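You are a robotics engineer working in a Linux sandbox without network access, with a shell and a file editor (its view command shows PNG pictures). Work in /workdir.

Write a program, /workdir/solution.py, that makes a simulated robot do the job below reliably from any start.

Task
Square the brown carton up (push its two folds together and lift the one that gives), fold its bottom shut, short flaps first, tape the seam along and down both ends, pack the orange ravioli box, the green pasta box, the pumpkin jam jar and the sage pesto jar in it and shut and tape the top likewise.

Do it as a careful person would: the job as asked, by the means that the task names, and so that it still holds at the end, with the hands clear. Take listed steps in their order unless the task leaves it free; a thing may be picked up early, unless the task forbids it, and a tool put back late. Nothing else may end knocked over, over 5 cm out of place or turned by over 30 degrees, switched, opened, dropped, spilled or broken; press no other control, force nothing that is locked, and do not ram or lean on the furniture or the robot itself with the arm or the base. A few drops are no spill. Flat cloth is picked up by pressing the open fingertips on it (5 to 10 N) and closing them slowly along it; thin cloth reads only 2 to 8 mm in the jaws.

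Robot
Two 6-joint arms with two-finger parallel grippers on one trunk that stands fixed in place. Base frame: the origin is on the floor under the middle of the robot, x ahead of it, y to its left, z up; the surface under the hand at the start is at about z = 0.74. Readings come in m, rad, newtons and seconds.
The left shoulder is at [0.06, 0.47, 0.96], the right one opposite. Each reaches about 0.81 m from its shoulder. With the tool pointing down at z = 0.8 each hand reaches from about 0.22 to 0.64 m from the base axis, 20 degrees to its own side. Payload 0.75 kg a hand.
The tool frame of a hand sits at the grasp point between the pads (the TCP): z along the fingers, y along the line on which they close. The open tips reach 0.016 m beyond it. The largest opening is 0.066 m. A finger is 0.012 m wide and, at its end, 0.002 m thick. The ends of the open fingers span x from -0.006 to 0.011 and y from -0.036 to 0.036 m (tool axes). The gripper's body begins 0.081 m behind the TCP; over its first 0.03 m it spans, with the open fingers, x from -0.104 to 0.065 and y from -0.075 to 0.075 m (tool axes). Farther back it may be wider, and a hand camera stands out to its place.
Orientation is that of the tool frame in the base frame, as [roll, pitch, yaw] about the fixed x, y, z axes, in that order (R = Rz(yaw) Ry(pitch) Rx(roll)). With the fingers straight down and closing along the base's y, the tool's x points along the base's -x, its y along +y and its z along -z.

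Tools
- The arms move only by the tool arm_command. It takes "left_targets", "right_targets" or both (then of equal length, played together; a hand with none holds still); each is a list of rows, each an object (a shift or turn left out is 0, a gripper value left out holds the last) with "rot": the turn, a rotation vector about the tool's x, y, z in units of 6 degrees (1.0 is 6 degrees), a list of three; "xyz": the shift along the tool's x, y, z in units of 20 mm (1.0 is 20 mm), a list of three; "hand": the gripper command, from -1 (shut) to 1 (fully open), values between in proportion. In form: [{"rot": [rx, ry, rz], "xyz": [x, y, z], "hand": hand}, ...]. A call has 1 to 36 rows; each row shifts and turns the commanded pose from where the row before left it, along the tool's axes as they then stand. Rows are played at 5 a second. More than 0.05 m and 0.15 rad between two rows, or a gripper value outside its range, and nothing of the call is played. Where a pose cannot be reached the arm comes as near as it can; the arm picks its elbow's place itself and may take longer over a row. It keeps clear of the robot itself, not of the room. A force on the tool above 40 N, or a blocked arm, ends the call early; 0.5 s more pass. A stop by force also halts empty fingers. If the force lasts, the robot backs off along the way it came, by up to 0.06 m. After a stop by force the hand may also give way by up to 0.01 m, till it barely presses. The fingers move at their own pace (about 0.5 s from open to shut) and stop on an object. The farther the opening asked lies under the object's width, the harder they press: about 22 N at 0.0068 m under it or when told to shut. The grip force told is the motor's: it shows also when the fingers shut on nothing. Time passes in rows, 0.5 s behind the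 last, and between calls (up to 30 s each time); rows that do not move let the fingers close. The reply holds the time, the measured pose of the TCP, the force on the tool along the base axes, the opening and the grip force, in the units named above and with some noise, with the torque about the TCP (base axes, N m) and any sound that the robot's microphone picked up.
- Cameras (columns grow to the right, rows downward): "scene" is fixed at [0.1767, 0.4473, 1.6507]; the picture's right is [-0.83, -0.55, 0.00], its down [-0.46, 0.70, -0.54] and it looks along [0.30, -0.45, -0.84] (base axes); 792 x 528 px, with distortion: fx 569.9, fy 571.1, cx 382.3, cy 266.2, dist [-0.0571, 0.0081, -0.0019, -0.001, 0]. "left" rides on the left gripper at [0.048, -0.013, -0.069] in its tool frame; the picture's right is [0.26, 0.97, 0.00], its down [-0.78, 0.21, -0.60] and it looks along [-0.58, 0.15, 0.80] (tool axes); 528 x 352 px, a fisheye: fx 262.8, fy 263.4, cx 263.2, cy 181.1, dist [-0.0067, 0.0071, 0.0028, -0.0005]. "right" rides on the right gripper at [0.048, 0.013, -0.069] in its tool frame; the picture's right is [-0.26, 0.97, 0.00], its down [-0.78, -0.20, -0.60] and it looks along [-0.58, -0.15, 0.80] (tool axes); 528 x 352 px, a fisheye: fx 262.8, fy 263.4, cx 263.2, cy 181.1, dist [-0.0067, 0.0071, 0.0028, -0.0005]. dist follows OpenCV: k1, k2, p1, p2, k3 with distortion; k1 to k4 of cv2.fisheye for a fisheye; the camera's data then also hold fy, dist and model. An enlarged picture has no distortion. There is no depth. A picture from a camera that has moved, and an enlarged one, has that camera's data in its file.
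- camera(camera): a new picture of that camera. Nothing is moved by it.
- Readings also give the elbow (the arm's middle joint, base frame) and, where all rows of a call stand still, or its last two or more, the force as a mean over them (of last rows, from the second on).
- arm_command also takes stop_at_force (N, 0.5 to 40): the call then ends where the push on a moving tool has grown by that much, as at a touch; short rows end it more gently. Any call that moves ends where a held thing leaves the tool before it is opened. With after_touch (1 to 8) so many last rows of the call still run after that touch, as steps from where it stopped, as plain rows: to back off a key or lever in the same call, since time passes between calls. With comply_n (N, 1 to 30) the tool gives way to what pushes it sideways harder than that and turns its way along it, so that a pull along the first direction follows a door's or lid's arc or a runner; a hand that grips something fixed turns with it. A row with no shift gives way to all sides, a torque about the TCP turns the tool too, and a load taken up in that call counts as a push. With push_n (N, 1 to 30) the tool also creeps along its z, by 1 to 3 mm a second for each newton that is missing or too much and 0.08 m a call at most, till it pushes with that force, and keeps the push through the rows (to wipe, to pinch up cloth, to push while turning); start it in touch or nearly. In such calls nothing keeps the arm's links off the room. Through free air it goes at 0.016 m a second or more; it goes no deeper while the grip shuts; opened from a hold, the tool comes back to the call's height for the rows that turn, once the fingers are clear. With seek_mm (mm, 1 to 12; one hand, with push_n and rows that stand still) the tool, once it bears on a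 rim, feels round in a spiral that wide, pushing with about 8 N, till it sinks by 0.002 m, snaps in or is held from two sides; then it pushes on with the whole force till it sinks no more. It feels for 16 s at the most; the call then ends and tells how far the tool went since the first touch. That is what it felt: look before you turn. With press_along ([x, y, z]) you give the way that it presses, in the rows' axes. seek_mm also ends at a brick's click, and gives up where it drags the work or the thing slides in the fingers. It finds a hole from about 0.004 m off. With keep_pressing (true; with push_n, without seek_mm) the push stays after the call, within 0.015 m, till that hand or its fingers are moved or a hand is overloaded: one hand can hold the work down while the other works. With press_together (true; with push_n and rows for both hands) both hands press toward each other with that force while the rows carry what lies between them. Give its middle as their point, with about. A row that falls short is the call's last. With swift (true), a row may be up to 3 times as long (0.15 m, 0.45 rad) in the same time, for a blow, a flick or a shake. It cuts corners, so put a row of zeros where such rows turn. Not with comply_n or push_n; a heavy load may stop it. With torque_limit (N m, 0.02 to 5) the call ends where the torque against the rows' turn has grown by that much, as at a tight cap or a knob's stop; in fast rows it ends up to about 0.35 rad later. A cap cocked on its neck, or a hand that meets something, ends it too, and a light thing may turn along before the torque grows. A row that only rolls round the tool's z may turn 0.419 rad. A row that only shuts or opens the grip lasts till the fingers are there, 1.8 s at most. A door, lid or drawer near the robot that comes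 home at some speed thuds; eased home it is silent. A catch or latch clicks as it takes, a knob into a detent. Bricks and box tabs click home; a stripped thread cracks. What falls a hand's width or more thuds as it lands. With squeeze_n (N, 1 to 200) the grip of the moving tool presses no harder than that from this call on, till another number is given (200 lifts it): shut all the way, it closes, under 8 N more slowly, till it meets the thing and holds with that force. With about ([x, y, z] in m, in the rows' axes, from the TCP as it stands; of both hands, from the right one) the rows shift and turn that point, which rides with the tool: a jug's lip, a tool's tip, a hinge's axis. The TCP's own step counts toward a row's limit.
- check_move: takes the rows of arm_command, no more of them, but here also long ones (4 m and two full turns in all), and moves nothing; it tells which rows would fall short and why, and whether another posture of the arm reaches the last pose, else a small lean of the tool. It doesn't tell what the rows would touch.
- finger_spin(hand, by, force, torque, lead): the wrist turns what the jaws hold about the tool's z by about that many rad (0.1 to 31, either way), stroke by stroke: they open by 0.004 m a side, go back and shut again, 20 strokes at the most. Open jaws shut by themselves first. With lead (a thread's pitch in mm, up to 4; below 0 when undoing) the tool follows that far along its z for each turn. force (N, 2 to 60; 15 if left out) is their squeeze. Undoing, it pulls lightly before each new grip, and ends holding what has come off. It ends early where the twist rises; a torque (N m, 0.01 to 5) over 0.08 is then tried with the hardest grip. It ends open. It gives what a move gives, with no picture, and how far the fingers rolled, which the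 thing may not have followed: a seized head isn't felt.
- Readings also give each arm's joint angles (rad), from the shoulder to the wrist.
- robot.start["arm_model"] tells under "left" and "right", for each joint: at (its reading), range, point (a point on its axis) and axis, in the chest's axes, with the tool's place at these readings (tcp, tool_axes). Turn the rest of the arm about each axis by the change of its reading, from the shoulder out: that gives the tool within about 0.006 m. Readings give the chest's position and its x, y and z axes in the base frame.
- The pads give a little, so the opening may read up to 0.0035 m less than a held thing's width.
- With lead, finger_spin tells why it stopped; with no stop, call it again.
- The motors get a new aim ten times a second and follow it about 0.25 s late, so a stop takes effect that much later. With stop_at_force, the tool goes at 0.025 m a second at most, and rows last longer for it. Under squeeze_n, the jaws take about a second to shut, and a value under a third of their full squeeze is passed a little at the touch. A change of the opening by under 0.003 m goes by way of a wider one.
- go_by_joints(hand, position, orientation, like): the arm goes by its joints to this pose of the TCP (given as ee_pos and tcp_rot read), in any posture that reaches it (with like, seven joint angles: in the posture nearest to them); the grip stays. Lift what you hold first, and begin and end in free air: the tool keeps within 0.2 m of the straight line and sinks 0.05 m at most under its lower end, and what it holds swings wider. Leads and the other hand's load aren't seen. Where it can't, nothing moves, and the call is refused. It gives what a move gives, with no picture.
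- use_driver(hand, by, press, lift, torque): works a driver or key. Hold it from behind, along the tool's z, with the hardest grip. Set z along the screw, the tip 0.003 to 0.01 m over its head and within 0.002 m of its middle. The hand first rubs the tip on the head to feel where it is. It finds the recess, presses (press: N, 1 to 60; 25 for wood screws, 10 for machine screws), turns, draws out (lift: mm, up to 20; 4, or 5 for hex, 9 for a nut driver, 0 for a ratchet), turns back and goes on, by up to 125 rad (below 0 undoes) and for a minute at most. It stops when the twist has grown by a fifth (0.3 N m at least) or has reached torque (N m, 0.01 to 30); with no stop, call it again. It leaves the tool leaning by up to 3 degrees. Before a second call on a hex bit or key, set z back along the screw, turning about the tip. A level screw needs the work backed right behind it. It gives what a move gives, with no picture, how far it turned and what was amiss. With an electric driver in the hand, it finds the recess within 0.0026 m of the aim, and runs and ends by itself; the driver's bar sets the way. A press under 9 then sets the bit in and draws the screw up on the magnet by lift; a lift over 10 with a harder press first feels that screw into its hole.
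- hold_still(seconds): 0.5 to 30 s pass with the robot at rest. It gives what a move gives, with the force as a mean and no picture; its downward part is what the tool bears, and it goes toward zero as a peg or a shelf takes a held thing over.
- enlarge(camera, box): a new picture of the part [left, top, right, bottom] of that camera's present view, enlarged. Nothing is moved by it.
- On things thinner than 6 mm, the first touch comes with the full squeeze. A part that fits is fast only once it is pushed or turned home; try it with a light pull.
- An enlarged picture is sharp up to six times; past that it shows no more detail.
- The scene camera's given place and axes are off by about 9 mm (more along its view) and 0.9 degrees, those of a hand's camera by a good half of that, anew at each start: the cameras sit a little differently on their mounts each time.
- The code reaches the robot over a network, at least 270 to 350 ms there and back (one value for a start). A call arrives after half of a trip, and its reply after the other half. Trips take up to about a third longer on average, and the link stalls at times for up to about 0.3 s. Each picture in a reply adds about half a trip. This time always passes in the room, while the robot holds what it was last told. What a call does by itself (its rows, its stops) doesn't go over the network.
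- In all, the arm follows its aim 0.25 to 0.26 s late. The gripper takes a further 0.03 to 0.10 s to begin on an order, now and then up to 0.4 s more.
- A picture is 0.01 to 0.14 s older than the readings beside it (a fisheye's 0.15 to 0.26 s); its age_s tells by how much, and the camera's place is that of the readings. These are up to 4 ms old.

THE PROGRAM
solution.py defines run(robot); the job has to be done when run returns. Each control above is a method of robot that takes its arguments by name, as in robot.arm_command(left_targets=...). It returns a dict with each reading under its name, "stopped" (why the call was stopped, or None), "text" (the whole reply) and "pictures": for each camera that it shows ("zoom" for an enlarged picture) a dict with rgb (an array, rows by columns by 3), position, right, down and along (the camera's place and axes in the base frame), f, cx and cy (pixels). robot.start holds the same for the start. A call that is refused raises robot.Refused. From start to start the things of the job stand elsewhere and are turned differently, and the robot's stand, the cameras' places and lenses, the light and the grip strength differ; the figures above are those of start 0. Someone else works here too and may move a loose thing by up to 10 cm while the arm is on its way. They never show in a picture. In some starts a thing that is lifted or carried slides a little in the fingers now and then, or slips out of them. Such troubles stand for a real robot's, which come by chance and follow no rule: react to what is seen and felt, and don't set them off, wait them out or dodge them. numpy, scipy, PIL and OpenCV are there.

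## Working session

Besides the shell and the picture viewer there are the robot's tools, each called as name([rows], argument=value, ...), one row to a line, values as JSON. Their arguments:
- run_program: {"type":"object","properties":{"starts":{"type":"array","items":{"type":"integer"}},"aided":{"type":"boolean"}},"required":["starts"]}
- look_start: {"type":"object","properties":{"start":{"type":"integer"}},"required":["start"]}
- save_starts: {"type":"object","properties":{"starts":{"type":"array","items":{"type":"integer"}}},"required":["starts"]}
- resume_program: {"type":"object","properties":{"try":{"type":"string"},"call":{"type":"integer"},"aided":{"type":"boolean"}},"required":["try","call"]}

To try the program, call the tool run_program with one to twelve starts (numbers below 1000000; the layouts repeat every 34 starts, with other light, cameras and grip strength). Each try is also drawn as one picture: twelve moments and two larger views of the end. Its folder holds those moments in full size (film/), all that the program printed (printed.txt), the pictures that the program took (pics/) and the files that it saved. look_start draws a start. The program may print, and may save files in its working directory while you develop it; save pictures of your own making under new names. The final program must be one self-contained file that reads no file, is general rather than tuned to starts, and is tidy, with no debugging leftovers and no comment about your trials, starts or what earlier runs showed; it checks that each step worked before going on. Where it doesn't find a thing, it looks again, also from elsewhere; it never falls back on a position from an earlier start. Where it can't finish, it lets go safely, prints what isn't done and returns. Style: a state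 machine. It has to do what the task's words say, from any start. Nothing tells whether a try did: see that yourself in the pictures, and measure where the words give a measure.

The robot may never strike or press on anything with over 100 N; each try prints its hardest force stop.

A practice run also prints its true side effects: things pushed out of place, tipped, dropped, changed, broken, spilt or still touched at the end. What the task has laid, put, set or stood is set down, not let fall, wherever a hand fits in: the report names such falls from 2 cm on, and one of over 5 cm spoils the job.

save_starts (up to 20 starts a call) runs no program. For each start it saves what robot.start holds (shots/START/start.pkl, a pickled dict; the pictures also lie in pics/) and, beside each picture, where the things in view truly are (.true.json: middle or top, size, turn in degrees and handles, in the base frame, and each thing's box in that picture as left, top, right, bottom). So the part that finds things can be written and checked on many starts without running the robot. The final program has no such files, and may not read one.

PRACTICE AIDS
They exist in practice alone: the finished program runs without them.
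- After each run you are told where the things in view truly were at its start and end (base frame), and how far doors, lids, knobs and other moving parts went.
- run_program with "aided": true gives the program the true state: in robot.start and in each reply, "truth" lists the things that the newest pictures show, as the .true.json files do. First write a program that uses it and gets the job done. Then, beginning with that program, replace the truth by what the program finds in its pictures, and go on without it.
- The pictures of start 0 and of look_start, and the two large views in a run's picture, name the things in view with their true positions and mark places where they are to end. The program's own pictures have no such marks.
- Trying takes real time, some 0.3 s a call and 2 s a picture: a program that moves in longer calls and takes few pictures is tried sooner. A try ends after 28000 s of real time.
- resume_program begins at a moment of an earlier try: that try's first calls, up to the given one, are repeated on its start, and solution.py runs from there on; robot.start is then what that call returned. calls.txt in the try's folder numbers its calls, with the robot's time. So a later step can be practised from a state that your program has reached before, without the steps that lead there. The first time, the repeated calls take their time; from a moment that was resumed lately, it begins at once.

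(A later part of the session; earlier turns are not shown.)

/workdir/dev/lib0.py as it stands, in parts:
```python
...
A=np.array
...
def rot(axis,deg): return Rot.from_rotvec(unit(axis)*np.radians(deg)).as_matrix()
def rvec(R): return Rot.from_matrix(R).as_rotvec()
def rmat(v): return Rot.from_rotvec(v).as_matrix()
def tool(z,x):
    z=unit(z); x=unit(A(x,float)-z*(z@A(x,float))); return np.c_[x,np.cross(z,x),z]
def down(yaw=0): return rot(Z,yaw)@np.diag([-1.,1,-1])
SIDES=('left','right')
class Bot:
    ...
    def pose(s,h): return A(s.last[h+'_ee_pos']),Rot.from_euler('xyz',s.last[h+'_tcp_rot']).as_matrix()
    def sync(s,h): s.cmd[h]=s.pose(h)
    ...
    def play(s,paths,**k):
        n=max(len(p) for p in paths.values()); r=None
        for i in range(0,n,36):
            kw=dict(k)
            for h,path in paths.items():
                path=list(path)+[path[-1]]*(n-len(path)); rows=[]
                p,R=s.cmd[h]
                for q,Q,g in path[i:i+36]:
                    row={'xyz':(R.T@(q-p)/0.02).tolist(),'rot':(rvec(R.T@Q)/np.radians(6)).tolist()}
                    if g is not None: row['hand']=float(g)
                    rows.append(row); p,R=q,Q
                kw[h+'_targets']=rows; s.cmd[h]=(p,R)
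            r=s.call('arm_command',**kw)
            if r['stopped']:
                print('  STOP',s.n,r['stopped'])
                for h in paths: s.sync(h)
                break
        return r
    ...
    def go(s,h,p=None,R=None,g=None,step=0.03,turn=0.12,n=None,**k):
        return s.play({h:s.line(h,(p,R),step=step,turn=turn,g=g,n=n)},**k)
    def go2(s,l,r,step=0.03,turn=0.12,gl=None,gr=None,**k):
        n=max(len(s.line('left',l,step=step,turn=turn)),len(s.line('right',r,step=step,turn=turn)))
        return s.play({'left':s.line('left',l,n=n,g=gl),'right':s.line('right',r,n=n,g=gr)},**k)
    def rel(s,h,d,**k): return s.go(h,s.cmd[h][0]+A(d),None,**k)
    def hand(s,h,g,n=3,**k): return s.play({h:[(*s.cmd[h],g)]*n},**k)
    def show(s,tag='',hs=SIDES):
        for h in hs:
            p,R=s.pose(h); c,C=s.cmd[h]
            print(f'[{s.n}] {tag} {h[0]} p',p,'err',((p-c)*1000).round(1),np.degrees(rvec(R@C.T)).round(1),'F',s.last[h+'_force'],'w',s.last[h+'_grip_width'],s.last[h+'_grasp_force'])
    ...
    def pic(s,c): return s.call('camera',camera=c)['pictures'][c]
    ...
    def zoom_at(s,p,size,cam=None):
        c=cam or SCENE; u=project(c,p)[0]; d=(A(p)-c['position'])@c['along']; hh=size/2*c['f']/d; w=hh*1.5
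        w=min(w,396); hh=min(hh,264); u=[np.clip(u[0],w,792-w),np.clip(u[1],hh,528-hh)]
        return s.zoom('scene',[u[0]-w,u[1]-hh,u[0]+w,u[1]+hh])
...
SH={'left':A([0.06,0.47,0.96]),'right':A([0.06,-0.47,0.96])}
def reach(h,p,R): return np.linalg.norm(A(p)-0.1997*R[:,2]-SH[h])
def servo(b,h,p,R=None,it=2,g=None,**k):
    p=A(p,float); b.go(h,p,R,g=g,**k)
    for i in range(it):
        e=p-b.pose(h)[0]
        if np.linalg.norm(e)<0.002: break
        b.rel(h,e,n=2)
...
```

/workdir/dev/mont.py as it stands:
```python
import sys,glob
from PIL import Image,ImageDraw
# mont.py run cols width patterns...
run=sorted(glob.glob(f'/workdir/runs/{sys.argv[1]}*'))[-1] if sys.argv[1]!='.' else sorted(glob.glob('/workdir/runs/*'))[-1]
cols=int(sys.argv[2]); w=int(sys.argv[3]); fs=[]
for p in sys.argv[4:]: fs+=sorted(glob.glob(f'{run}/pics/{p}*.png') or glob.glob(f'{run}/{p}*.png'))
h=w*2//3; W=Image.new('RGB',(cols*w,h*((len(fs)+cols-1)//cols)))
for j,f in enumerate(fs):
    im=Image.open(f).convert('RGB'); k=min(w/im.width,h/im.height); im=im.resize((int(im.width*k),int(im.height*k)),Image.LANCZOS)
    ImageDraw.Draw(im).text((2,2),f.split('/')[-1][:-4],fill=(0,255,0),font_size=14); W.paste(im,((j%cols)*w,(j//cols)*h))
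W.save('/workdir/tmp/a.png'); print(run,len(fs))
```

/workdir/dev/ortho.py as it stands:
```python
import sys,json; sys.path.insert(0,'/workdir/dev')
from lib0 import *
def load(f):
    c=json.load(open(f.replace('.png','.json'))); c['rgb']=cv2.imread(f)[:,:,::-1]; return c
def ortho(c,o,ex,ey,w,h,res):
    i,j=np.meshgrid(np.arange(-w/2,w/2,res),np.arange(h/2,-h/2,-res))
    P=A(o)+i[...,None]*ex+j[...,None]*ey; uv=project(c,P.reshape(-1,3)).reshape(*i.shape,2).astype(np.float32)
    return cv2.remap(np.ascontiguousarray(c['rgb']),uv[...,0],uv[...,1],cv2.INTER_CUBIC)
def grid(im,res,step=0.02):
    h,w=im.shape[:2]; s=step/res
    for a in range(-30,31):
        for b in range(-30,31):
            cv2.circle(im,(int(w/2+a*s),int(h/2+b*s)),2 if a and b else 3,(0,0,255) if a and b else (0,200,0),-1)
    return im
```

View /workdir/tmp/a.png

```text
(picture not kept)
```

```bash
cd /workdir
cat >> dev/lib0.py <<'E'
ROLLER=A([-0.1895,-0.0338,-0.003])
def gunpose(c,t,alpha,d=-Z):
    a=np.radians(alpha); R=tool(np.cross(d,t),-(np.cos(a)*d+np.sin(a)*t)); return A(c)-R@ROLLER,R
def roller(b): p,R=b.pose('right'); return p+R@ROLLER
def gunt(b,tag=''):
    g=b.truth.get('red tape gun'); print(f'[{b.n}]',tag,'gun',g and {k:g[k] for k in g if k not in('name','size')})
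E
cat > dev/e5.py <<'E'
def main(b):
    b.go2(([0.3,0.25,1.05],None),([0.36,-0.48,0.95],down(0))); b.pic('right'); g=b.truth['red tape gun']; gunt(b)
    Rg=rot(Z,g['yaw']); p=A(g['centre'])+Rg@A([-0.05,-0.0167,0]); p[2]=0.768; R=down(g['yaw'])
    servo(b,'right',p+Z*0.06,R,g=0.4); servo(b,'right',p,R,step=0.015); b.show('at',['right']); b.pic('right')
    b.hand('right',-1,n=5); b.show('shut',['right'])
    b.rel('right',[0,0,0.12],step=0.015); b.show('up',['right']); b.pic('right'); gunt(b)
    b.zoom_at(p+Z*0.1,0.35)
    t=Y
    b.go('right',*gunpose([0.425,-0.36,0.85],t,-45),turn=0.1); b.show('upright',['right']); b.pic('right'); gunt(b)
    b.zoom_at([0.425,-0.33,0.9],0.35)
    b.go('right',*gunpose([0.425,-0.36,0.785],t,-45),step=0.015)
    for i in range(5): b.rel('right',[0,0,-0.007],n=2); b.show('dn',['right']); print(roller(b))
    b.zoom_at([0.425,-0.3,0.78],0.2)
    for i in range(3): b.rel('right',[0,0.05,0],step=0.01); b.show('drag',['right']); print(b.last['text'].split('\n')[0], [k for k in b.last if 'sound' in k])
    b.zoom_at([0.425,-0.3,0.78],0.25)
E
./mk dev/e5.py
```

```text
(no output)
```

run_program(starts=[11], aided=true)

```text
start 11: the program ran to its end; ended at 36 s after 26 calls; force stops 0; side effects: pc gun is still touched; picture: runs/009_start11/film.png
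truly, at the start (base frame, m): brown carton middle [0.425, -0.16, 0.742], turned -90.0 degrees; orange ravioli box middle [0.43, 0.151, 0.768], turned 95.0 degrees; brown carton inside top [0.38, -0.16, 0.818], turned -90.0 degrees; green pasta box middle [0.525, 0.159, 0.768], turned 95.0 degrees; pumpkin jam jar middle [0.634, 0.121, 0.772], turned 95.0 degrees; sage pesto jar middle [0.625, 0.216, 0.772], turned 95.0 degrees; brown carton left bottom flap middle [0.34, -0.125, 0.748], turned to 0.0 degrees (shut 90.0, open 0.0); gift board middle [0.535, 0.16, 0.744], turned 95.0 degrees; brown carton front bottom flap middle [0.336, -0.16, 0.742], turned to 0.0 degrees (shut 90.0, open 0.0); brown carton left wall middle [0.425, -0.125, 0.748], turned to 2.0 degrees (shut 90.0, open 0.0); brown carton back bottom flap middle [0.336, -0.31, 0.751], turned to 0.0 degrees (shut 90.0, open 0.0); brown carton left top flap middle [0.51, -0.125, 0.748], turned to 0.0 degrees (shut 90.0, open 0.0); brown carton back wall middle [0.425, -0.31, 0.751], turned to 178.0 degrees (shut 90.0, open 0.0); brown carton front top flap middle [0.514, -0.16, 0.742], turned to 0.0 degrees (shut 90.0, open 0.0); brown carton right bottom flap middle [0.34, -0.345, 0.744], turned to -0.0 degrees (shut 90.0, open 0.0); brown carton back top flap middle [0.514, -0.31, 0.751], turned to 0.0 degrees (shut 90.0, open 0.0)
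truly, at the end (base frame, m): brown carton middle [0.425, -0.16, 0.746], turned -90.0 degrees; orange ravioli box middle [0.43, 0.151, 0.768], turned 95.0 degrees; brown carton inside top [0.38, -0.163, 0.822], turned -90.0 degrees; green pasta box middle [0.525, 0.159, 0.768], turned 95.0 degrees; pumpkin jam jar middle [0.634, 0.121, 0.772], turned 95.0 degrees; sage pesto jar middle [0.625, 0.216, 0.772], turned 95.0 degrees; red tape gun middle [0.448, -0.372, 0.866], turned -30.0 degrees; brown carton back wall middle [0.425, -0.31, 0.749], turned to 178.0 degrees (shut 90.0, open 0.0); brown carton back bottom flap middle [0.336, -0.31, 0.749], turned to 0.0 degrees (shut 90.0, open 0.0); brown carton right bottom flap middle [0.34, -0.345, 0.742], turned to -0.0 degrees (shut 90.0, open 0.0); brown carton back top flap middle [0.514, -0.31, 0.749], turned to 0.4 degrees (shut 90.0, open 0.0); brown carton front bottom flap middle [0.336, -0.16, 0.746], turned to 0.0 degrees (shut 90.0, open 0.0); brown carton left wall middle [0.425, -0.125, 0.753], turned to 2.0 degrees (shut 90.0, open 0.0); brown carton front top flap middle [0.514, -0.16, 0.746], turned to 0.0 degrees (shut 90.0, open 0.0); brown carton left bottom flap middle [0.34, -0.125, 0.753], turned to 0.0 degrees (shut 90.0, open 0.0); brown carton left top flap middle [0.51, -0.125, 0.753], turned to 0.0 degrees (shut 90.0, open 0.0)
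truly, parts that move: brown carton left bottom flap turns from 90 (shut) to 0 (open) degrees: 0 at the start, 0 to 0 on the way, 0 at the end; brown carton front bottom flap turns from 90 (shut) to 0 (open) degrees: 0 at the start, 0 to 0 on the way, 0 at the end; brown carton left wall turns from 90 (shut) to 0 (open) degrees: 2 at the start, 2 to 2 on the way, 2 at the end; brown carton back bottom flap turns from 90 (shut) to 0 (open) degrees: 0 at the start, 0 to 0 on the way, 0 at the end; brown carton left top flap turns from 90 (shut) to 0 (open) degrees: 0 at the start, 0 to 0 on the way, 0 at the end; brown carton back wall turns from 90 (shut) to 0 (open) degrees: 178 at the start, 178 to 178 on the way, 178 at the end; brown carton front top flap turns from 90 (shut) to 0 (open) degrees: 0 at the start, 0 to 0 on the way, 0 at the end; brown carton right bottom flap turns from 90 (shut) to 0 (open) degrees: -0 at the start, -0 to -0 on the way, -0 at the end
[2]  gun {'centre': [0.445, -0.54, 0.769], 'yaw': 0.0, 'tilt': 0, 'foot_top_z': [0.74, 0.798], 'handles': [[0.351, -0.557, 0.769]]}
[7] at r p [ 0.3955 -0.5551  0.7674] err [1.9 5.1 2.3] [ 0.7 -0.2 -0. ] F [2.1, -0.3, 3.4] w 0.0459 0.1
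[9] shut r p [ 0.3956 -0.5556  0.7668] err [2.  4.6 1.7] [ 0.9 -0.5 -0.2] F [3.8, 0.3, 9.6] w 0.0222 28.2
[10] up r p [ 0.3866 -0.5547  0.8699] err [ -7.    5.5 -15.2] [1.7 2.3 0.1] F [0.0, 0.3, -10.6] w 0.0218 28.2
[11]  gun {'centre': [0.434, -0.534, 0.843], 'yaw': 4.0, 'tilt': 32, 'foot_top_z': [0.736, 0.951], 'handles': [[0.355, -0.556, 0.891]]}
[13] upright r p [ 0.4194 -0.3291  0.9788] err [ -8.6 -79.2 -29.1] [-23.5  11.   25.2] F [1.8, -0.6, 1.9] w 0.0215 28.2
[14]  gun {'centre': [0.473, -0.365, 0.971], 'yaw': -31.0, 'tilt': 92, 'foot_top_z': [0.846, 1.096], 'handles': [[0.395, -0.318, 0.997]]}
[17] dn r p [ 0.4135 -0.3593  0.9132] err [ -14.5 -109.4  -22.7] [-23.4  10.9  25.2] F [2.6, 1.0, 3.1] w 0.0215 27.9
[ 0.4458 -0.518   0.8091]
[18] dn r p [ 0.4136 -0.3624  0.9073] err [ -14.4 -112.5  -21.6] [-23.2  11.   25.1] F [2.4, 1.6, 3.6] w 0.0215 27.7
[ 0.4456 -0.5209  0.8029]
[19] dn r p [ 0.4132 -0.3653  0.9007] err [ -14.8 -115.4  -21.2] [-23.3  10.9  25.2] F [2.9, 2.0, 3.6] w 0.0215 28.4
[ 0.4455 -0.5238  0.7963]
[20] dn r p [ 0.4132 -0.368   0.8949] err [ -14.8 -118.1  -20. ] [-23.4  10.9  25.2] F [3.1, 1.6, 3.3] w 0.0215 28.1
[ 0.4455 -0.5267  0.7908]
[21] dn r p [ 0.4122 -0.3709  0.8877] err [ -15.8 -121.   -20.2] [-23.3  11.1  25.2] F [1.9, 2.3, 2.3] w 0.0215 28.4
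[ 0.4441 -0.5295  0.7833]
[23] drag r p [ 0.3947 -0.3401  0.8737] err [ -33.3 -140.2  -34.2] [-23.4  10.8  25.8] F [4.3, -0.5, 3.9] w 0.0215 28.2
clock: 33.1 []
[24] drag r p [ 0.3937 -0.3381  0.8724] err [ -34.3 -188.2  -35.5] [-23.5  10.7  25.8] F [4.3, -0.4, 3.0] w 0.0215 28.2
clock: 34.2 []
[25] drag r p [ 0.3925 -0.3362  0.8726] err [ -35.5 -236.3  -35.3] [-23.7  10.6  26.6] F [3.4, 2.2, 4.0] w 0.0215 27.8
clock: 35.3 []
```

```bash
cd /workdir; head -c 2200 runs/009*/printed.txt; python3 dev/mont.py . 4 480 '0??_zoom' '0[0-9][1-9]_right' '0[1-9]0_right' 
```

```text
[2]  gun {'centre': [0.445, -0.54, 0.769], 'yaw': 0.0, 'tilt': 0, 'foot_top_z': [0.74, 0.798], 'handles': [[0.351, -0.557, 0.769]]}
[7] at r p [ 0.3955 -0.5551  0.7674] err [1.9 5.1 2.3] [ 0.7 -0.2 -0. ] F [2.1, -0.3, 3.4] w 0.0459 0.1
[9] shut r p [ 0.3956 -0.5556  0.7668] err [2.  4.6 1.7] [ 0.9 -0.5 -0.2] F [3.8, 0.3, 9.6] w 0.0222 28.2
[10] up r p [ 0.3866 -0.5547  0.8699] err [ -7.    5.5 -15.2] [1.7 2.3 0.1] F [0.0, 0.3, -10.6] w 0.0218 28.2
[11]  gun {'centre': [0.434, -0.534, 0.843], 'yaw': 4.0, 'tilt': 32, 'foot_top_z': [0.736, 0.951], 'handles': [[0.355, -0.556, 0.891]]}
[13] upright r p [ 0.4194 -0.3291  0.9788] err [ -8.6 -79.2 -29.1] [-23.5  11.   25.2] F [1.8, -0.6, 1.9] w 0.0215 28.2
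[14]  gun {'centre': [0.473, -0.365, 0.971], 'yaw': -31.0, 'tilt': 92, 'foot_top_z': [0.846, 1.096], 'handles': [[0.395, -0.318, 0.997]]}
[17] dn r p [ 0.4135 -0.3593  0.9132] err [ -14.5 -109.4  -22.7] [-23.4  10.9  25.2] F [2.6, 1.0, 3.1] w 0.0215 27.9
[ 0.4458 -0.518   0.8091]
[18] dn r p [ 0.4136 -0.3624  0.9073] err [ -14.4 -112.5  -21.6] [-23.2  11.   25.1] F [2.4, 1.6, 3.6] w 0.0215 27.7
[ 0.4456 -0.5209  0.8029]
[19] dn r p [ 0.4132 -0.3653  0.9007] err [ -14.8 -115.4  -21.2] [-23.3  10.9  25.2] F [2.9, 2.0, 3.6] w 0.0215 28.4
[ 0.4455 -0.5238  0.7963]
[20] dn r p [ 0.4132 -0.368   0.8949] err [ -14.8 -118.1  -20. ] [-23.4  10.9  25.2] F [3.1, 1.6, 3.3] w 0.0215 28.1
[ 0.4455 -0.5267  0.7908]
[21] dn r p [ 0.4122 -0.3709  0.8877] err [ -15.8 -121.   -20.2] [-23.3  11.1  25.2] F [1.9, 2.3, 2.3] w 0.0215 28.4
[ 0.4441 -0.5295  0.7833]
[23] drag r p [ 0.3947 -0.3401  0.8737] err [ -33.3 -140.2  -34.2] [-23.4  10.8  25.8] F [4.3, -0.5, 3.9] w 0.0215 28.2
clock: 33.1 []
[24] drag r p [ 0.3937 -0.3381  0.8724] err [ -34.3 -188.2  -35.5] [-23.5  10.7  25.8] F [4.3, -0.4, 3.0] w 0.0215 28.2
clock: 34.2 []
[25] drag r p [ 0.3925 -0.3362  0.8726] err [ -35.5 -236.3  -35.3] [-23.7  10.6  26.6] F [3.4, 2.2, 4.0] w 0.0215 27.8
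clock: 35.3 []
/workdir/runs/009_start11 8
```

View /workdir/tmp/a.png

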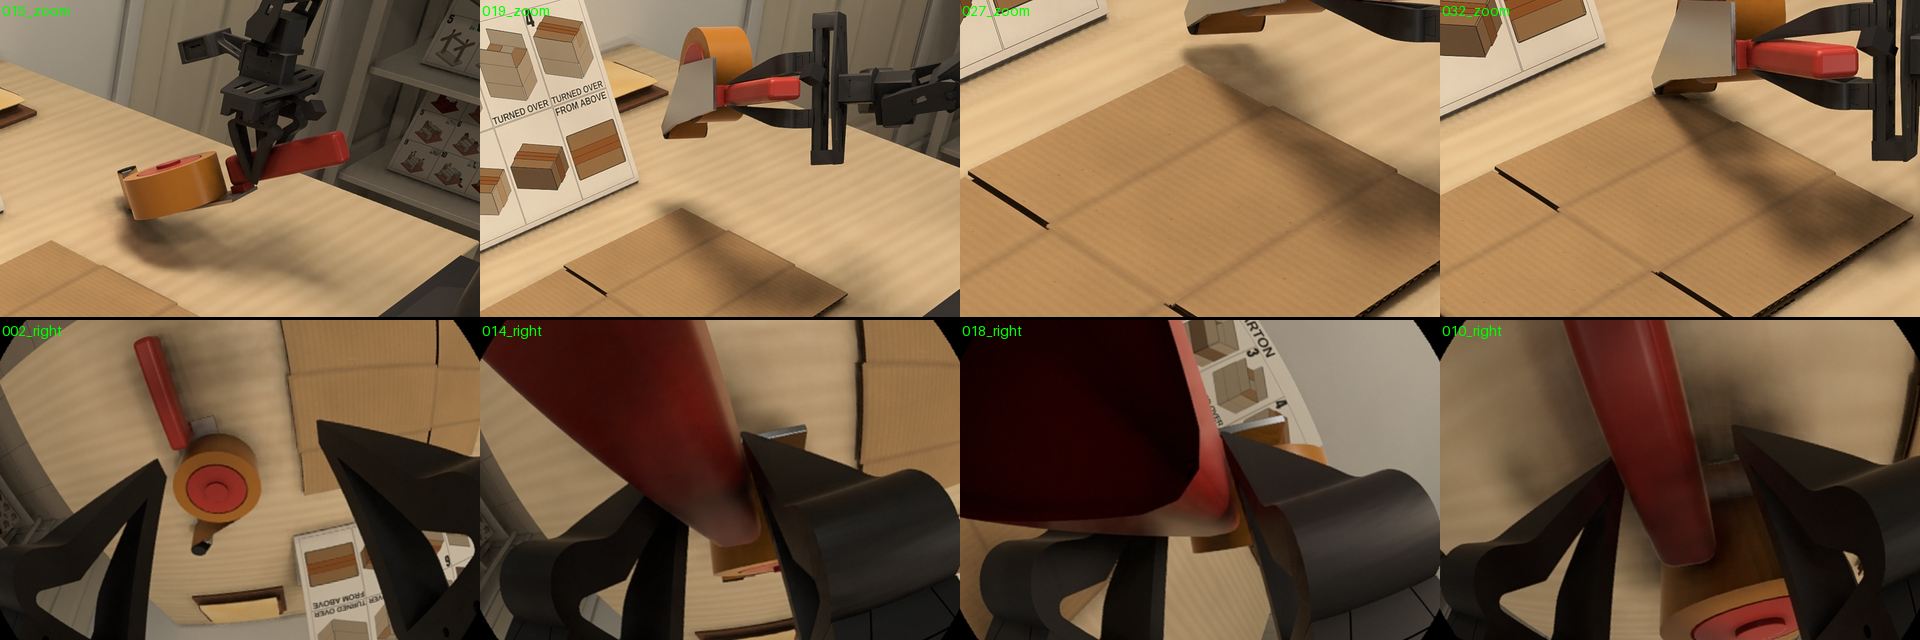

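```bash
cd /workdir
cat >> dev/lib0.py <<'E'
LO=A([-3.054,-1.815,0.035,-3.054,-1.8326,-3.054]); HI=A([3.054,1.2217,3.107,3.054,2.199,3.054])
def rx(a): return rmat([a,0,0])
def ry(a): return rmat([0,a,0])
def rz(a): return rmat([0,0,a])
R0=ry(-np.pi/2)@np.diag([-1.,1,-1])
def fk(h,q,full=False):
    m=1 if h=='right' else -1; B=rz(m*q[0]); e=SH[h]+B@ry(q[1])@A([0.06,0,0.3]); F=B@ry(q[1]+q[2]-np.pi/2); w=e+0.3*F[:,0]
    R=F@rx(m*q[3])@ry(q[4])@rx(m*q[5])@R0; p=w+0.1997*R[:,2]
    return (p,R,e,w) if full else (p,R)
def joints(b,h): q=b.last[h+'_joint angles']; return A(q[:2]+q[3:])
def ik(h,p,R,near=None):
    m=1 if h=='right' else -1; w=A(p)-0.1997*R[:,2]-SH[h]; r=np.hypot(w[0],w[1]); d=np.linalg.norm(w); a=np.hypot(0.06,0.3)
    if d>a+0.3-1e-4: return None
    az=np.arctan2(w[1],w[0]); up=np.arctan2(w[2],r)+np.arccos((a*a+d*d-0.09)/(2*a*d)); q2=np.pi/2-up-np.arctan2(0.06,0.3)
    pit=np.arctan2(a*np.sin(up)-w[2],r-a*np.cos(up)); M=(rz(az)@ry(pit)).T@R@R0.T
    q6=np.arccos(np.clip(M[0,0],-1,1)); q5=np.arctan2(M[1,0],-M[2,0]); q7=np.arctan2(M[0,1],M[0,2]); wr=lambda x:(x+np.pi)%(2*np.pi)-np.pi
    s=[A([m*az,q2,pit-q2+np.pi/2,m*q5,q6,m*q7]),A([m*az,q2,pit-q2+np.pi/2,m*wr(q5+np.pi),-q6,m*wr(q7+np.pi)])]
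    if near is None: return s
    for q in s: q[[3,5]]=near[[3,5]]+wr(q[[3,5]]-near[[3,5]])
    return min(s,key=lambda q:np.abs(q-near).sum())
def margin(q): return min((q-LO).min(),(HI-q).min())
E
python3 - <<'E'
import sys; sys.path.insert(0,'/workdir/dev')
from lib0 import *
for e in pickle.load(open('/workdir/runs/009_start11/log.pkl','rb')):
    r=e[3]
    if e[1]=='arm_command' and e[0] in(1,10,13,16,25):
        for h in SIDES[::-1][:1+(e[0]==1)]:
            q=r[h+'_joint angles']; q=A(q[:2]+q[3:]); p,R=fk(h,q); Rm=Rot.from_euler('xyz',r[h+'_tcp_rot']).as_matrix()
            print(e[0],h,q,p-r[h+'_ee_pos'],np.degrees(rvec(R@Rm.T)).round(1),ik(h,*e[4][h],near=q))
        print([l for l in r['text'].split('\n') if not l.startswith(('left_','right_','chest','clock'))])
E
```

```text
1 right [-0.031 -0.126  2.08   0.01   1.182 -0.033] [ 0.0002  0.     -0.0001] [ 0.   0.2 -0. ] [-0.0333 -0.1214  2.0869  0.      1.1761 -0.0333]
1 left [ 0.742 -0.087  1.709  0.002  1.534  0.738] [-0.0002 -0.0005  0.0003] [-0.   0.1 -0.1] [ 0.7417 -0.1038  1.7244  0.0004  1.5342  0.74  ]
["left joints allow a turn about the tool's z of: [3.665, -2.269]", "right joints allow a turn about the tool's z of: [2.967, -2.967]"]
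10 right [-0.265  0.155  2.051  0.021  0.984 -0.279] [-0.     -0.0003 -0.0002] [0.  0.1 0.1] [-0.2641  0.1203  2.0361  0.      0.9851 -0.2641]
["right joints allow a turn about the tool's z of: [3.316, -2.793]"]
13 right [ 0.351 -0.178  2.641  3.063  0.623 -1.1  ] [0.0004 0.0006 0.0002] [-0.1 -0.1  0.1] [ 0.918   0.1326  2.3741  4.1605  1.2022 -1.3149]
['right hand out of reach, approached as far as the arm can: row 20 (row 20: joint 4 at its end (1 is at the shoulder); short by 0.007 m and 0.052 rad)', "right joints allow a turn about the tool's z of: [4.189, -1.92]"]
16 right [ 0.216  0.068  2.73   2.929  0.965 -1.073] [ 0.0007 -0.      0.0002] [ 0.1 -0.1 -0. ] [ 0.918   0.3591  2.3874  4.0978  1.3348 -1.1053]
["right joints allow a turn about the tool's z of: [4.014, -1.92]"]
25 right [ 0.337  0.328  2.77   3.054  1.26  -1.147] [ 0.0002  0.0004 -0.0004] [-0.  -0.1  0. ] [ 1.144   0.6836  1.8532  4.3544  1.3332 -1.347 ]
['right hand out of reach, approached as far as the arm can: row 1 (row 1: joint 4 at its end (1 is at the shoulder); short by 0.008 m and 0.0 rad)', "right joints allow a turn about the tool's z of: [4.189, -1.745]"]
```

```bash
cd /workdir; python3 - <<'E'
s=open('/workdir/dev/lib0.py').read()
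a=s.index('ROLLER=A('); e=s.index('def gunt')
s=s[:a]+'''HOLD={}
def sethold(beta,gx0=-0.05,piv=0.0):
    G=ry(np.radians(beta))@np.diag([-1.,1,-1]); HOLD['G']=G; HOLD['r']=G@A([0.1415-gx0,-0.0338,0])+A([0,0,piv])
def gunpose(c,t,alpha,d=-Z):
    a=np.radians(alpha); gx=np.cos(a)*d+np.sin(a)*t; gz=-np.cross(d,t); R=np.c_[gx,np.cross(gz,gx),gz]@HOLD['G'].T
    return A(c)-R@HOLD['r'],R
def roller(b): p,R=b.pose('right'); return p+R@HOLD['r']
def inhand(b,tag=''):
    g=b.truth.get('red tape gun')
    if not g: print(tag,'gun unseen'); return
    p,R=b.pose('right'); c=R.T@(A(g['centre'])-p); hd=R.T@(A(g['handles'][0])-p); d=c-hd
    print(f'[{b.n}] {tag} gun in hand c',c,'beta',round(np.degrees(np.arctan2(d[2],-d[0])),1),'twist',round(np.degrees(np.arcsin(d[1]/np.linalg.norm(d)))-10,1),'tilt',g['tilt'],'yaw',g['yaw'])
'''+s[e:]
s=s.replace("""            if r['stopped']:""","""            if 'out of reach' in r['text']:
                print('  REACH',s.n,[l[:150] for l in r['text'].split('\\n') if 'out of reach' in l])
                for h in paths: s.sync(h)
                break
            snd=[l for l in r['text'].split('\\n') if not l.startswith(('left','right','chest','clock','stopped'))]
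            if snd: print('  NOTE',s.n,snd)
            if r['stopped']:""").replace("print('  STOP',s.n,r['stopped'])","print('  STOP',s.n,r['stopped'][:110])")
open('/workdir/dev/lib0.py','w').write(s)
E
cat > dev/e6.py <<'E'
def main(b):
    b.rel('right',[0,0,0.1],step=0.015); b.pic('right'); inhand(b,'up')
    sethold(52); t=Y
    b.go('right',*gunpose([0.45,-0.40,0.80],t,-20),turn=0.1); b.pic('right'); inhand(b,'upright')
    for i in range(7): b.rel('right',[0,0,-0.007],n=2); b.show('dn',['right'])
    b.zoom_at([0.45,-0.33,0.8],0.3);inhand(b)
    for i in range(3): b.rel('right',[0,0.05,0],step=0.01); b.show('drag',['right'])
    b.zoom_at([0.45,-0.33,0.8],0.3);inhand(b)
    b.rel('right',[0,0.0,0.08],step=0.01); b.show('lift',['right'])
    b.zoom_at([0.45,-0.33,0.8],0.3);inhand(b); print(b.truth.keys())
E
./mk -r 009 10 dev/e6.py
```

```text
runs/009_start11 arm_command
```

resume_program(try="runs/009_start11", call=10, aided=true)

```text
start 11: the program ran to its end; ended at 42 s after 19 calls; force stops 0; side effects: pc gun is still touched; picture: runs/010_start11/film.png
truly, at the start (base frame, m): brown carton middle [0.425, -0.16, 0.742], turned -90.0 degrees; orange ravioli box middle [0.43, 0.151, 0.768], turned 95.0 degrees; brown carton inside top [0.38, -0.16, 0.818], turned -90.0 degrees; green pasta box middle [0.525, 0.159, 0.768], turned 95.0 degrees; pumpkin jam jar middle [0.634, 0.121, 0.772], turned 95.0 degrees; sage pesto jar middle [0.625, 0.216, 0.772], turned 95.0 degrees; brown carton left bottom flap middle [0.34, -0.125, 0.748], turned to 0.0 degrees (shut 90.0, open 0.0); gift board middle [0.535, 0.16, 0.744], turned 95.0 degrees; brown carton front bottom flap middle [0.336, -0.16, 0.742], turned to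 0.0 degrees (shut 90.0, open 0.0); brown carton left wall middle [0.425, -0.125, 0.748], turned to 2.0 degrees (shut 90.0, open 0.0); brown carton back bottom flap middle [0.336, -0.31, 0.751], turned to 0.0 degrees (shut 90.0, open 0.0); brown carton left top flap middle [0.51, -0.125, 0.748], turned to 0.0 degrees (shut 90.0, open 0.0); brown carton back wall middle [0.425, -0.31, 0.751], turned to 178.0 degrees (shut 90.0, open 0.0); brown carton front top flap middle [0.514, -0.16, 0.742], turned to 0.0 degrees (shut 90.0, open 0.0); brown carton right bottom flap middle [0.34, -0.345, 0.744], turned to -0.0 degrees (shut 90.0, open 0.0); brown carton back top flap middle [0.514, -0.31, 0.751], turned to 0.0 degrees (shut 90.0, open 0.0)
truly, at the end (base frame, m): brown carton middle [0.425, -0.16, 0.742], turned -90.0 degrees; orange ravioli box middle [0.43, 0.151, 0.768], turned 95.0 degrees; brown carton inside top [0.38, -0.16, 0.818], turned -90.0 degrees; green pasta box middle [0.525, 0.159, 0.768], turned 95.0 degrees; pumpkin jam jar middle [0.634, 0.121, 0.772], turned 95.0 degrees; sage pesto jar middle [0.625, 0.216, 0.772], turned 95.0 degrees; red tape gun middle [0.442, -0.436, 0.98], turned -101.0 degrees; brown carton back wall middle [0.425, -0.31, 0.751], turned to 178.0 degrees (shut 90.0, open 0.0); brown carton back top flap middle [0.514, -0.31, 0.751], turned to 0.0 degrees (shut 90.0, open 0.0); brown carton right bottom flap middle [0.34, -0.345, 0.744], turned to -0.0 degrees (shut 90.0, open 0.0); brown carton back bottom flap middle [0.336, -0.31, 0.751], turned to 0.0 degrees (shut 90.0, open 0.0); brown carton front top flap middle [0.514, -0.16, 0.742], turned to 0.0 degrees (shut 90.0, open 0.0); brown carton front bottom flap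 middle [0.336, -0.16, 0.742], turned to 0.0 degrees (shut 90.0, open 0.0); brown carton left wall middle [0.425, -0.125, 0.748], turned to 2.0 degrees (shut 90.0, open 0.0); brown carton left top flap middle [0.51, -0.125, 0.748], turned to 0.0 degrees (shut 90.0, open 0.0); carton leaflet middle [0.745, -0.23, 0.873], turned -90.0 degrees
truly, parts that move: brown carton left bottom flap turns from 90 (shut) to 0 (open) degrees: 0 at the start, 0 to 0 on the way, 0 at the end; brown carton front bottom flap turns from 90 (shut) to 0 (open) degrees: 0 at the start, 0 to 0 on the way, 0 at the end; brown carton left wall turns from 90 (shut) to 0 (open) degrees: 2 at the start, 2 to 2 on the way, 2 at the end; brown carton back bottom flap turns from 90 (shut) to 0 (open) degrees: 0 at the start, 0 to 0 on the way, 0 at the end; brown carton left top flap turns from 90 (shut) to 0 (open) degrees: 0 at the start, 0 to 0 on the way, 0 at the end; brown carton back wall turns from 90 (shut) to 0 (open) degrees: 178 at the start, 178 to 178 on the way, 178 at the end; brown carton front top flap turns from 90 (shut) to 0 (open) degrees: 0 at the start, 0 to 0 on the way, 0 at the end; brown carton right bottom flap turns from 90 (shut) to 0 (open) degrees: -0 at the start, -0 to -0 on the way, -0 at the end
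n r p [ 0.4385 -0.4029  0.98  ] err [4.4 0.3 7.1] [ 0.5 -0.5  0.3] F [0.3, 0.6, 1.9] w 0.0215 28.4
  REACH 18 ['right hand out of reach, approached as far as the arm can: row 2 (row 2: joint 6 at its end (1 is at the shoulder); short by 0.005 m and 0.017 rad)']
[18] dn r p [ 0.4375 -0.4038  0.9767] err [0. 0. 0.] [0. 0. 0.] F [0.7, 1.2, 2.5] w 0.0215 27.7
[19] dn r p [ 0.4385 -0.405   0.97  ] err [ 1.  -1.2  0.3] [-0.1  0.6  0.3] F [1.5, 0.3, 1.4] w 0.0215 27.8
[20] dn r p [ 0.4386 -0.4061  0.9641] err [ 1.1 -2.3  1.4] [0.3 0.6 0.4] F [0.2, 3.2, 1.5] w 0.0215 28.2
  REACH 21 ['right hand out of reach, approached as far as the arm can: row 1 (row 1: joint 6 at its end (1 is at the shoulder); short by 0.005 m and 0.017 rad)']
[21] dn r p [ 0.4385 -0.4061  0.9637] err [0. 0. 0.] [0. 0. 0.] F [0.5, 0.2, 1.3] w 0.0215 27.8
[22] dn r p [ 0.439  -0.4073  0.9575] err [ 0.5 -1.2  0.8] [0.  0.  0.3] F [1.1, 1.2, 1.7] w 0.0215 28.4
[23]  gun in hand c [-0.0484  0.0203  0.0368] beta 38.6 twist 1.5 tilt 69 yaw -98.0
  REACH 24 ['right hand out of reach, approached as far as the arm can: row 1 (row 1: joint 6 at its end (1 is at the shoulder); short by 0.009 m and 0.0 rad)']
[24] drag r p [ 0.4388 -0.4068  0.9567] err [0. 0. 0.] [0. 0. 0.] F [-1.5, -0.9, -0.2] w 0.0215 28.2
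  REACH 25 ['right hand out of reach, approached as far as the arm can: row 2 (row 2: joint 6 at its end (1 is at the shoulder); short by 0.012 m and 0.017 rad)']
[25] drag r p [ 0.4372 -0.3995  0.9545] err [0. 0. 0.] [0. 0. 0.] F [-3.9, -2.2, -4.3] w 0.0215 28.0
  REACH 26 ['right hand out of reach, approached as far as the arm can: row 2 (row 2: joint 6 at its end (1 is at the shoulder); short by 0.012 m and 0.017 rad)']
[26] drag r p [ 0.4361 -0.3911  0.9539] err [0. 0. 0.] [0. 0. 0.] F [-7.8, -2.8, -6.7] w 0.0215 27.8
[27]  gun in hand c [-0.0482  0.02    0.0366] beta 39.2 twist 1.0 tilt 68 yaw -99.0
[28] lift r p [ 0.4394 -0.389   1.0215] err [  3.3   2.1 -12.4] [-0.5  1.7  0.1] F [1.2, 0.0, -10.9] w 0.0215 27.7
[29]  gun in hand c [-0.0474  0.019   0.0365] beta 39.1 twist 1.3 tilt 67 yaw -101.0
dict_keys(['brown carton', 'orange ravioli box', 'brown carton inside', 'green pasta box', 'pumpkin jam jar', 'sage pesto jar', 'red tape gun', 'brown carton back wall', 'brown carton back top flap', 'brown carton right bottom flap', 'brown carton back bottom flap', 'brown carton front top flap', 'brown carton front bottom flap', 'brown carton left wall', 'brown carton left top flap', 'carton leaflet'])
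```

```bash
cd /workdir; head -n 4 runs/010*/printed.txt; python3 dev/mont.py . 3 640 '0??_zoom' 
```

```text
[13] up gun in hand c [-0.0453  0.0203  0.0338] beta 39.4 twist 2.3 tilt 41 yaw 4.0
  REACH 14 ['right hand out of reach, approached as far as the arm can: row 26 (row 26: joint 6 at its end (1 is at the shoulder); short by 0.006 m and 0.07 rad)']
[15] upright gun in hand c [-0.0483  0.0195  0.0367] beta 38.9 twist 1.0 tilt 69 yaw -99.0
[16] dn r p [ 0.4375 -0.4023  0.9861] err [3.4 0.9 6.2] [ 0.5 -0.6  0.2] F [0.0, 1.9, 1.0] w 0.0215 28.2
/workdir/runs/010_start11 3
```

View /workdir/tmp/a.png

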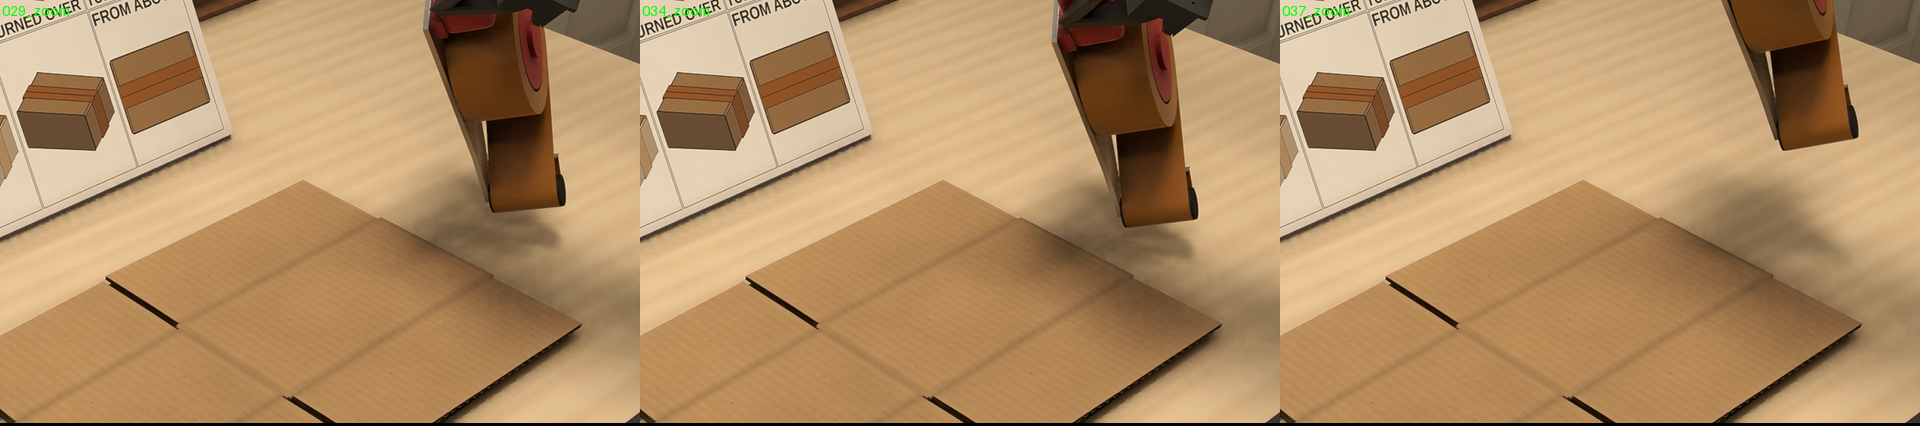

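```bash
cd /workdir
cat >> dev/lib0.py <<'E'
def jpath(b,h,q1,g=None,step=0.03,turn=0.11,q0=None):
    q0=ik(h,*b.cmd[h],near=joints(b,h)) if q0 is None else q0
    P=[fk(h,q0+(q1-q0)*s) for s in np.linspace(0,1,21)]
    n=int(np.ceil(20*max(max(np.linalg.norm(a[0]-c[0])/step,np.linalg.norm(rvec(a[1].T@c[1]))/turn) for a,c in zip(P,P[1:]))))
    return [(*fk(h,q0+(q1-q0)*i/n),g) for i in range(1,n+1)]
def jgo(b,h,p,R,g=None,**k):
    q=ik(h,p,R)[0]; print('  jgo',h,q.round(2)); return b.play({h:jpath(b,h,q,g,**k)})
E
python3 - <<'E'
import sys; sys.path.insert(0,'/workdir/dev')
from lib0 import *
for beta in (39,):
  sethold(beta)
  for top in (0.845,0.92):
    for hd in (0,30,60,90,120):
        h=rot(Z,hd)@X; t=np.cross(h,-Z); c=A([0.38,-0.15,top]); s=f'b{beta} top{top} h{hd}: '
        for a,z,al in ((-0.122,-0.05,0),(0,0.012,-20),(0.122,-0.05,-45)):
            p,R=gunpose(c+t*a+Z*z,t,al); q=ik('right',p,R)
            s+=f' {q[0].round(1)} r{reach("right",p,R):.2f}' if q else ' far'
        print(s)
E
cat > dev/e6.py <<'E'
def main(b):
    sethold(39); t=-X
    jgo(b,'right',*gunpose([0.53,-0.30,0.84],t,-20)); b.pic('right'); inhand(b,'upright')
    b.go('right',*gunpose([0.53,-0.30,0.79],t,-20),step=0.015)
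    for i in range(7): b.rel('right',[0,0,-0.007],n=2); b.show('dn',['right'])
    b.zoom_at([0.45,-0.3,0.8],0.3);inhand(b)
    for i in range(3): b.rel('right',t*0.05,step=0.01); b.show('drag',['right'])
    b.zoom_at([0.45,-0.3,0.8],0.3);inhand(b)
    b.rel('right',[0,0.0,0.08],step=0.01); b.show('lift',['right'])
    b.zoom_at([0.45,-0.3,0.8],0.3);inhand(b)
E
./mk -r 010 12 dev/e6.py; head -14 runs/010*/calls.txt | tail -5
```

```text
b39 top0.845 h0:  [ 0.8 -0.3  2.4 -1.1  0.7 -1.6] r0.28 [ 1.2  0.3  1.5 -1.   1.3 -1.9] r0.48 far
b39 top0.845 h30:  [ 0.4 -0.1  2.2  0.6  0.2  2.5] r0.32 [ 1.1 -0.   1.9 -1.   0.8 -2.2] r0.40 [ 1.5  0.7  1.2 -1.1  1.4 -2.2] r0.53
b39 top0.845 h60:  [0.3 0.2 1.8 1.  0.7 1.7] r0.42 [ 0.9 -0.2  2.1 -0.3  0.3  3.1] r0.35 [ 1.7  0.2  2.1 -1.5  1.  -1.9] r0.36
b39 top0.845 h90:  [0.3 0.6 1.2 0.9 1.2 1.6] r0.53 [ 0.6 -0.2  2.1  1.   0.7  1.4] r0.36 [ 1.6 -0.3  2.7 -2.1  0.6 -1.6] r0.18
b39 top0.845 h120:  far [0.4 0.1 1.8 1.  1.3 1. ] r0.42 [ 0.2 -0.5  2.9  1.3  1.1 -0. ] r0.15
b39 top0.92 h0:  [ 0.8 -0.4  2.2 -0.9  0.8 -1.9] r0.33 [ 1.2  0.2  1.3 -0.9  1.5 -2.1] r0.51 far
b39 top0.92 h30:  [ 0.4 -0.2  2.   0.3  0.4  2.8] r0.36 [ 1.1 -0.1  1.7 -0.8  1.  -2.4] r0.44 [ 1.5  0.6  1.1 -1.1  1.5 -2.4] r0.55
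b39 top0.92 h60:  [0.3 0.1 1.6 0.8 0.8 2. ] r0.45 [ 0.9 -0.2  1.9 -0.2  0.6  2.9] r0.40 [ 1.7  0.1  2.  -1.3  1.  -2.2] r0.38
b39 top0.92 h90:  [0.3 0.5 1.  0.9 1.3 1.8] r0.55 [ 0.6 -0.2  1.9  0.8  0.9  1.7] r0.41 [ 1.6 -0.6  2.6 -1.4  0.5 -2.4] r0.23
b39 top0.92 h120:  far [0.4 0.  1.6 0.9 1.4 1.2] r0.46 [ 0.2 -0.8  2.7  1.2  1.2  0.4] r0.20
runs/010_start11 arm_command
10 16.0 s arm_command
11 16.4 s camera
12 18.7 s arm_command
13 19.1 s camera
14 25.2 s arm_command
```

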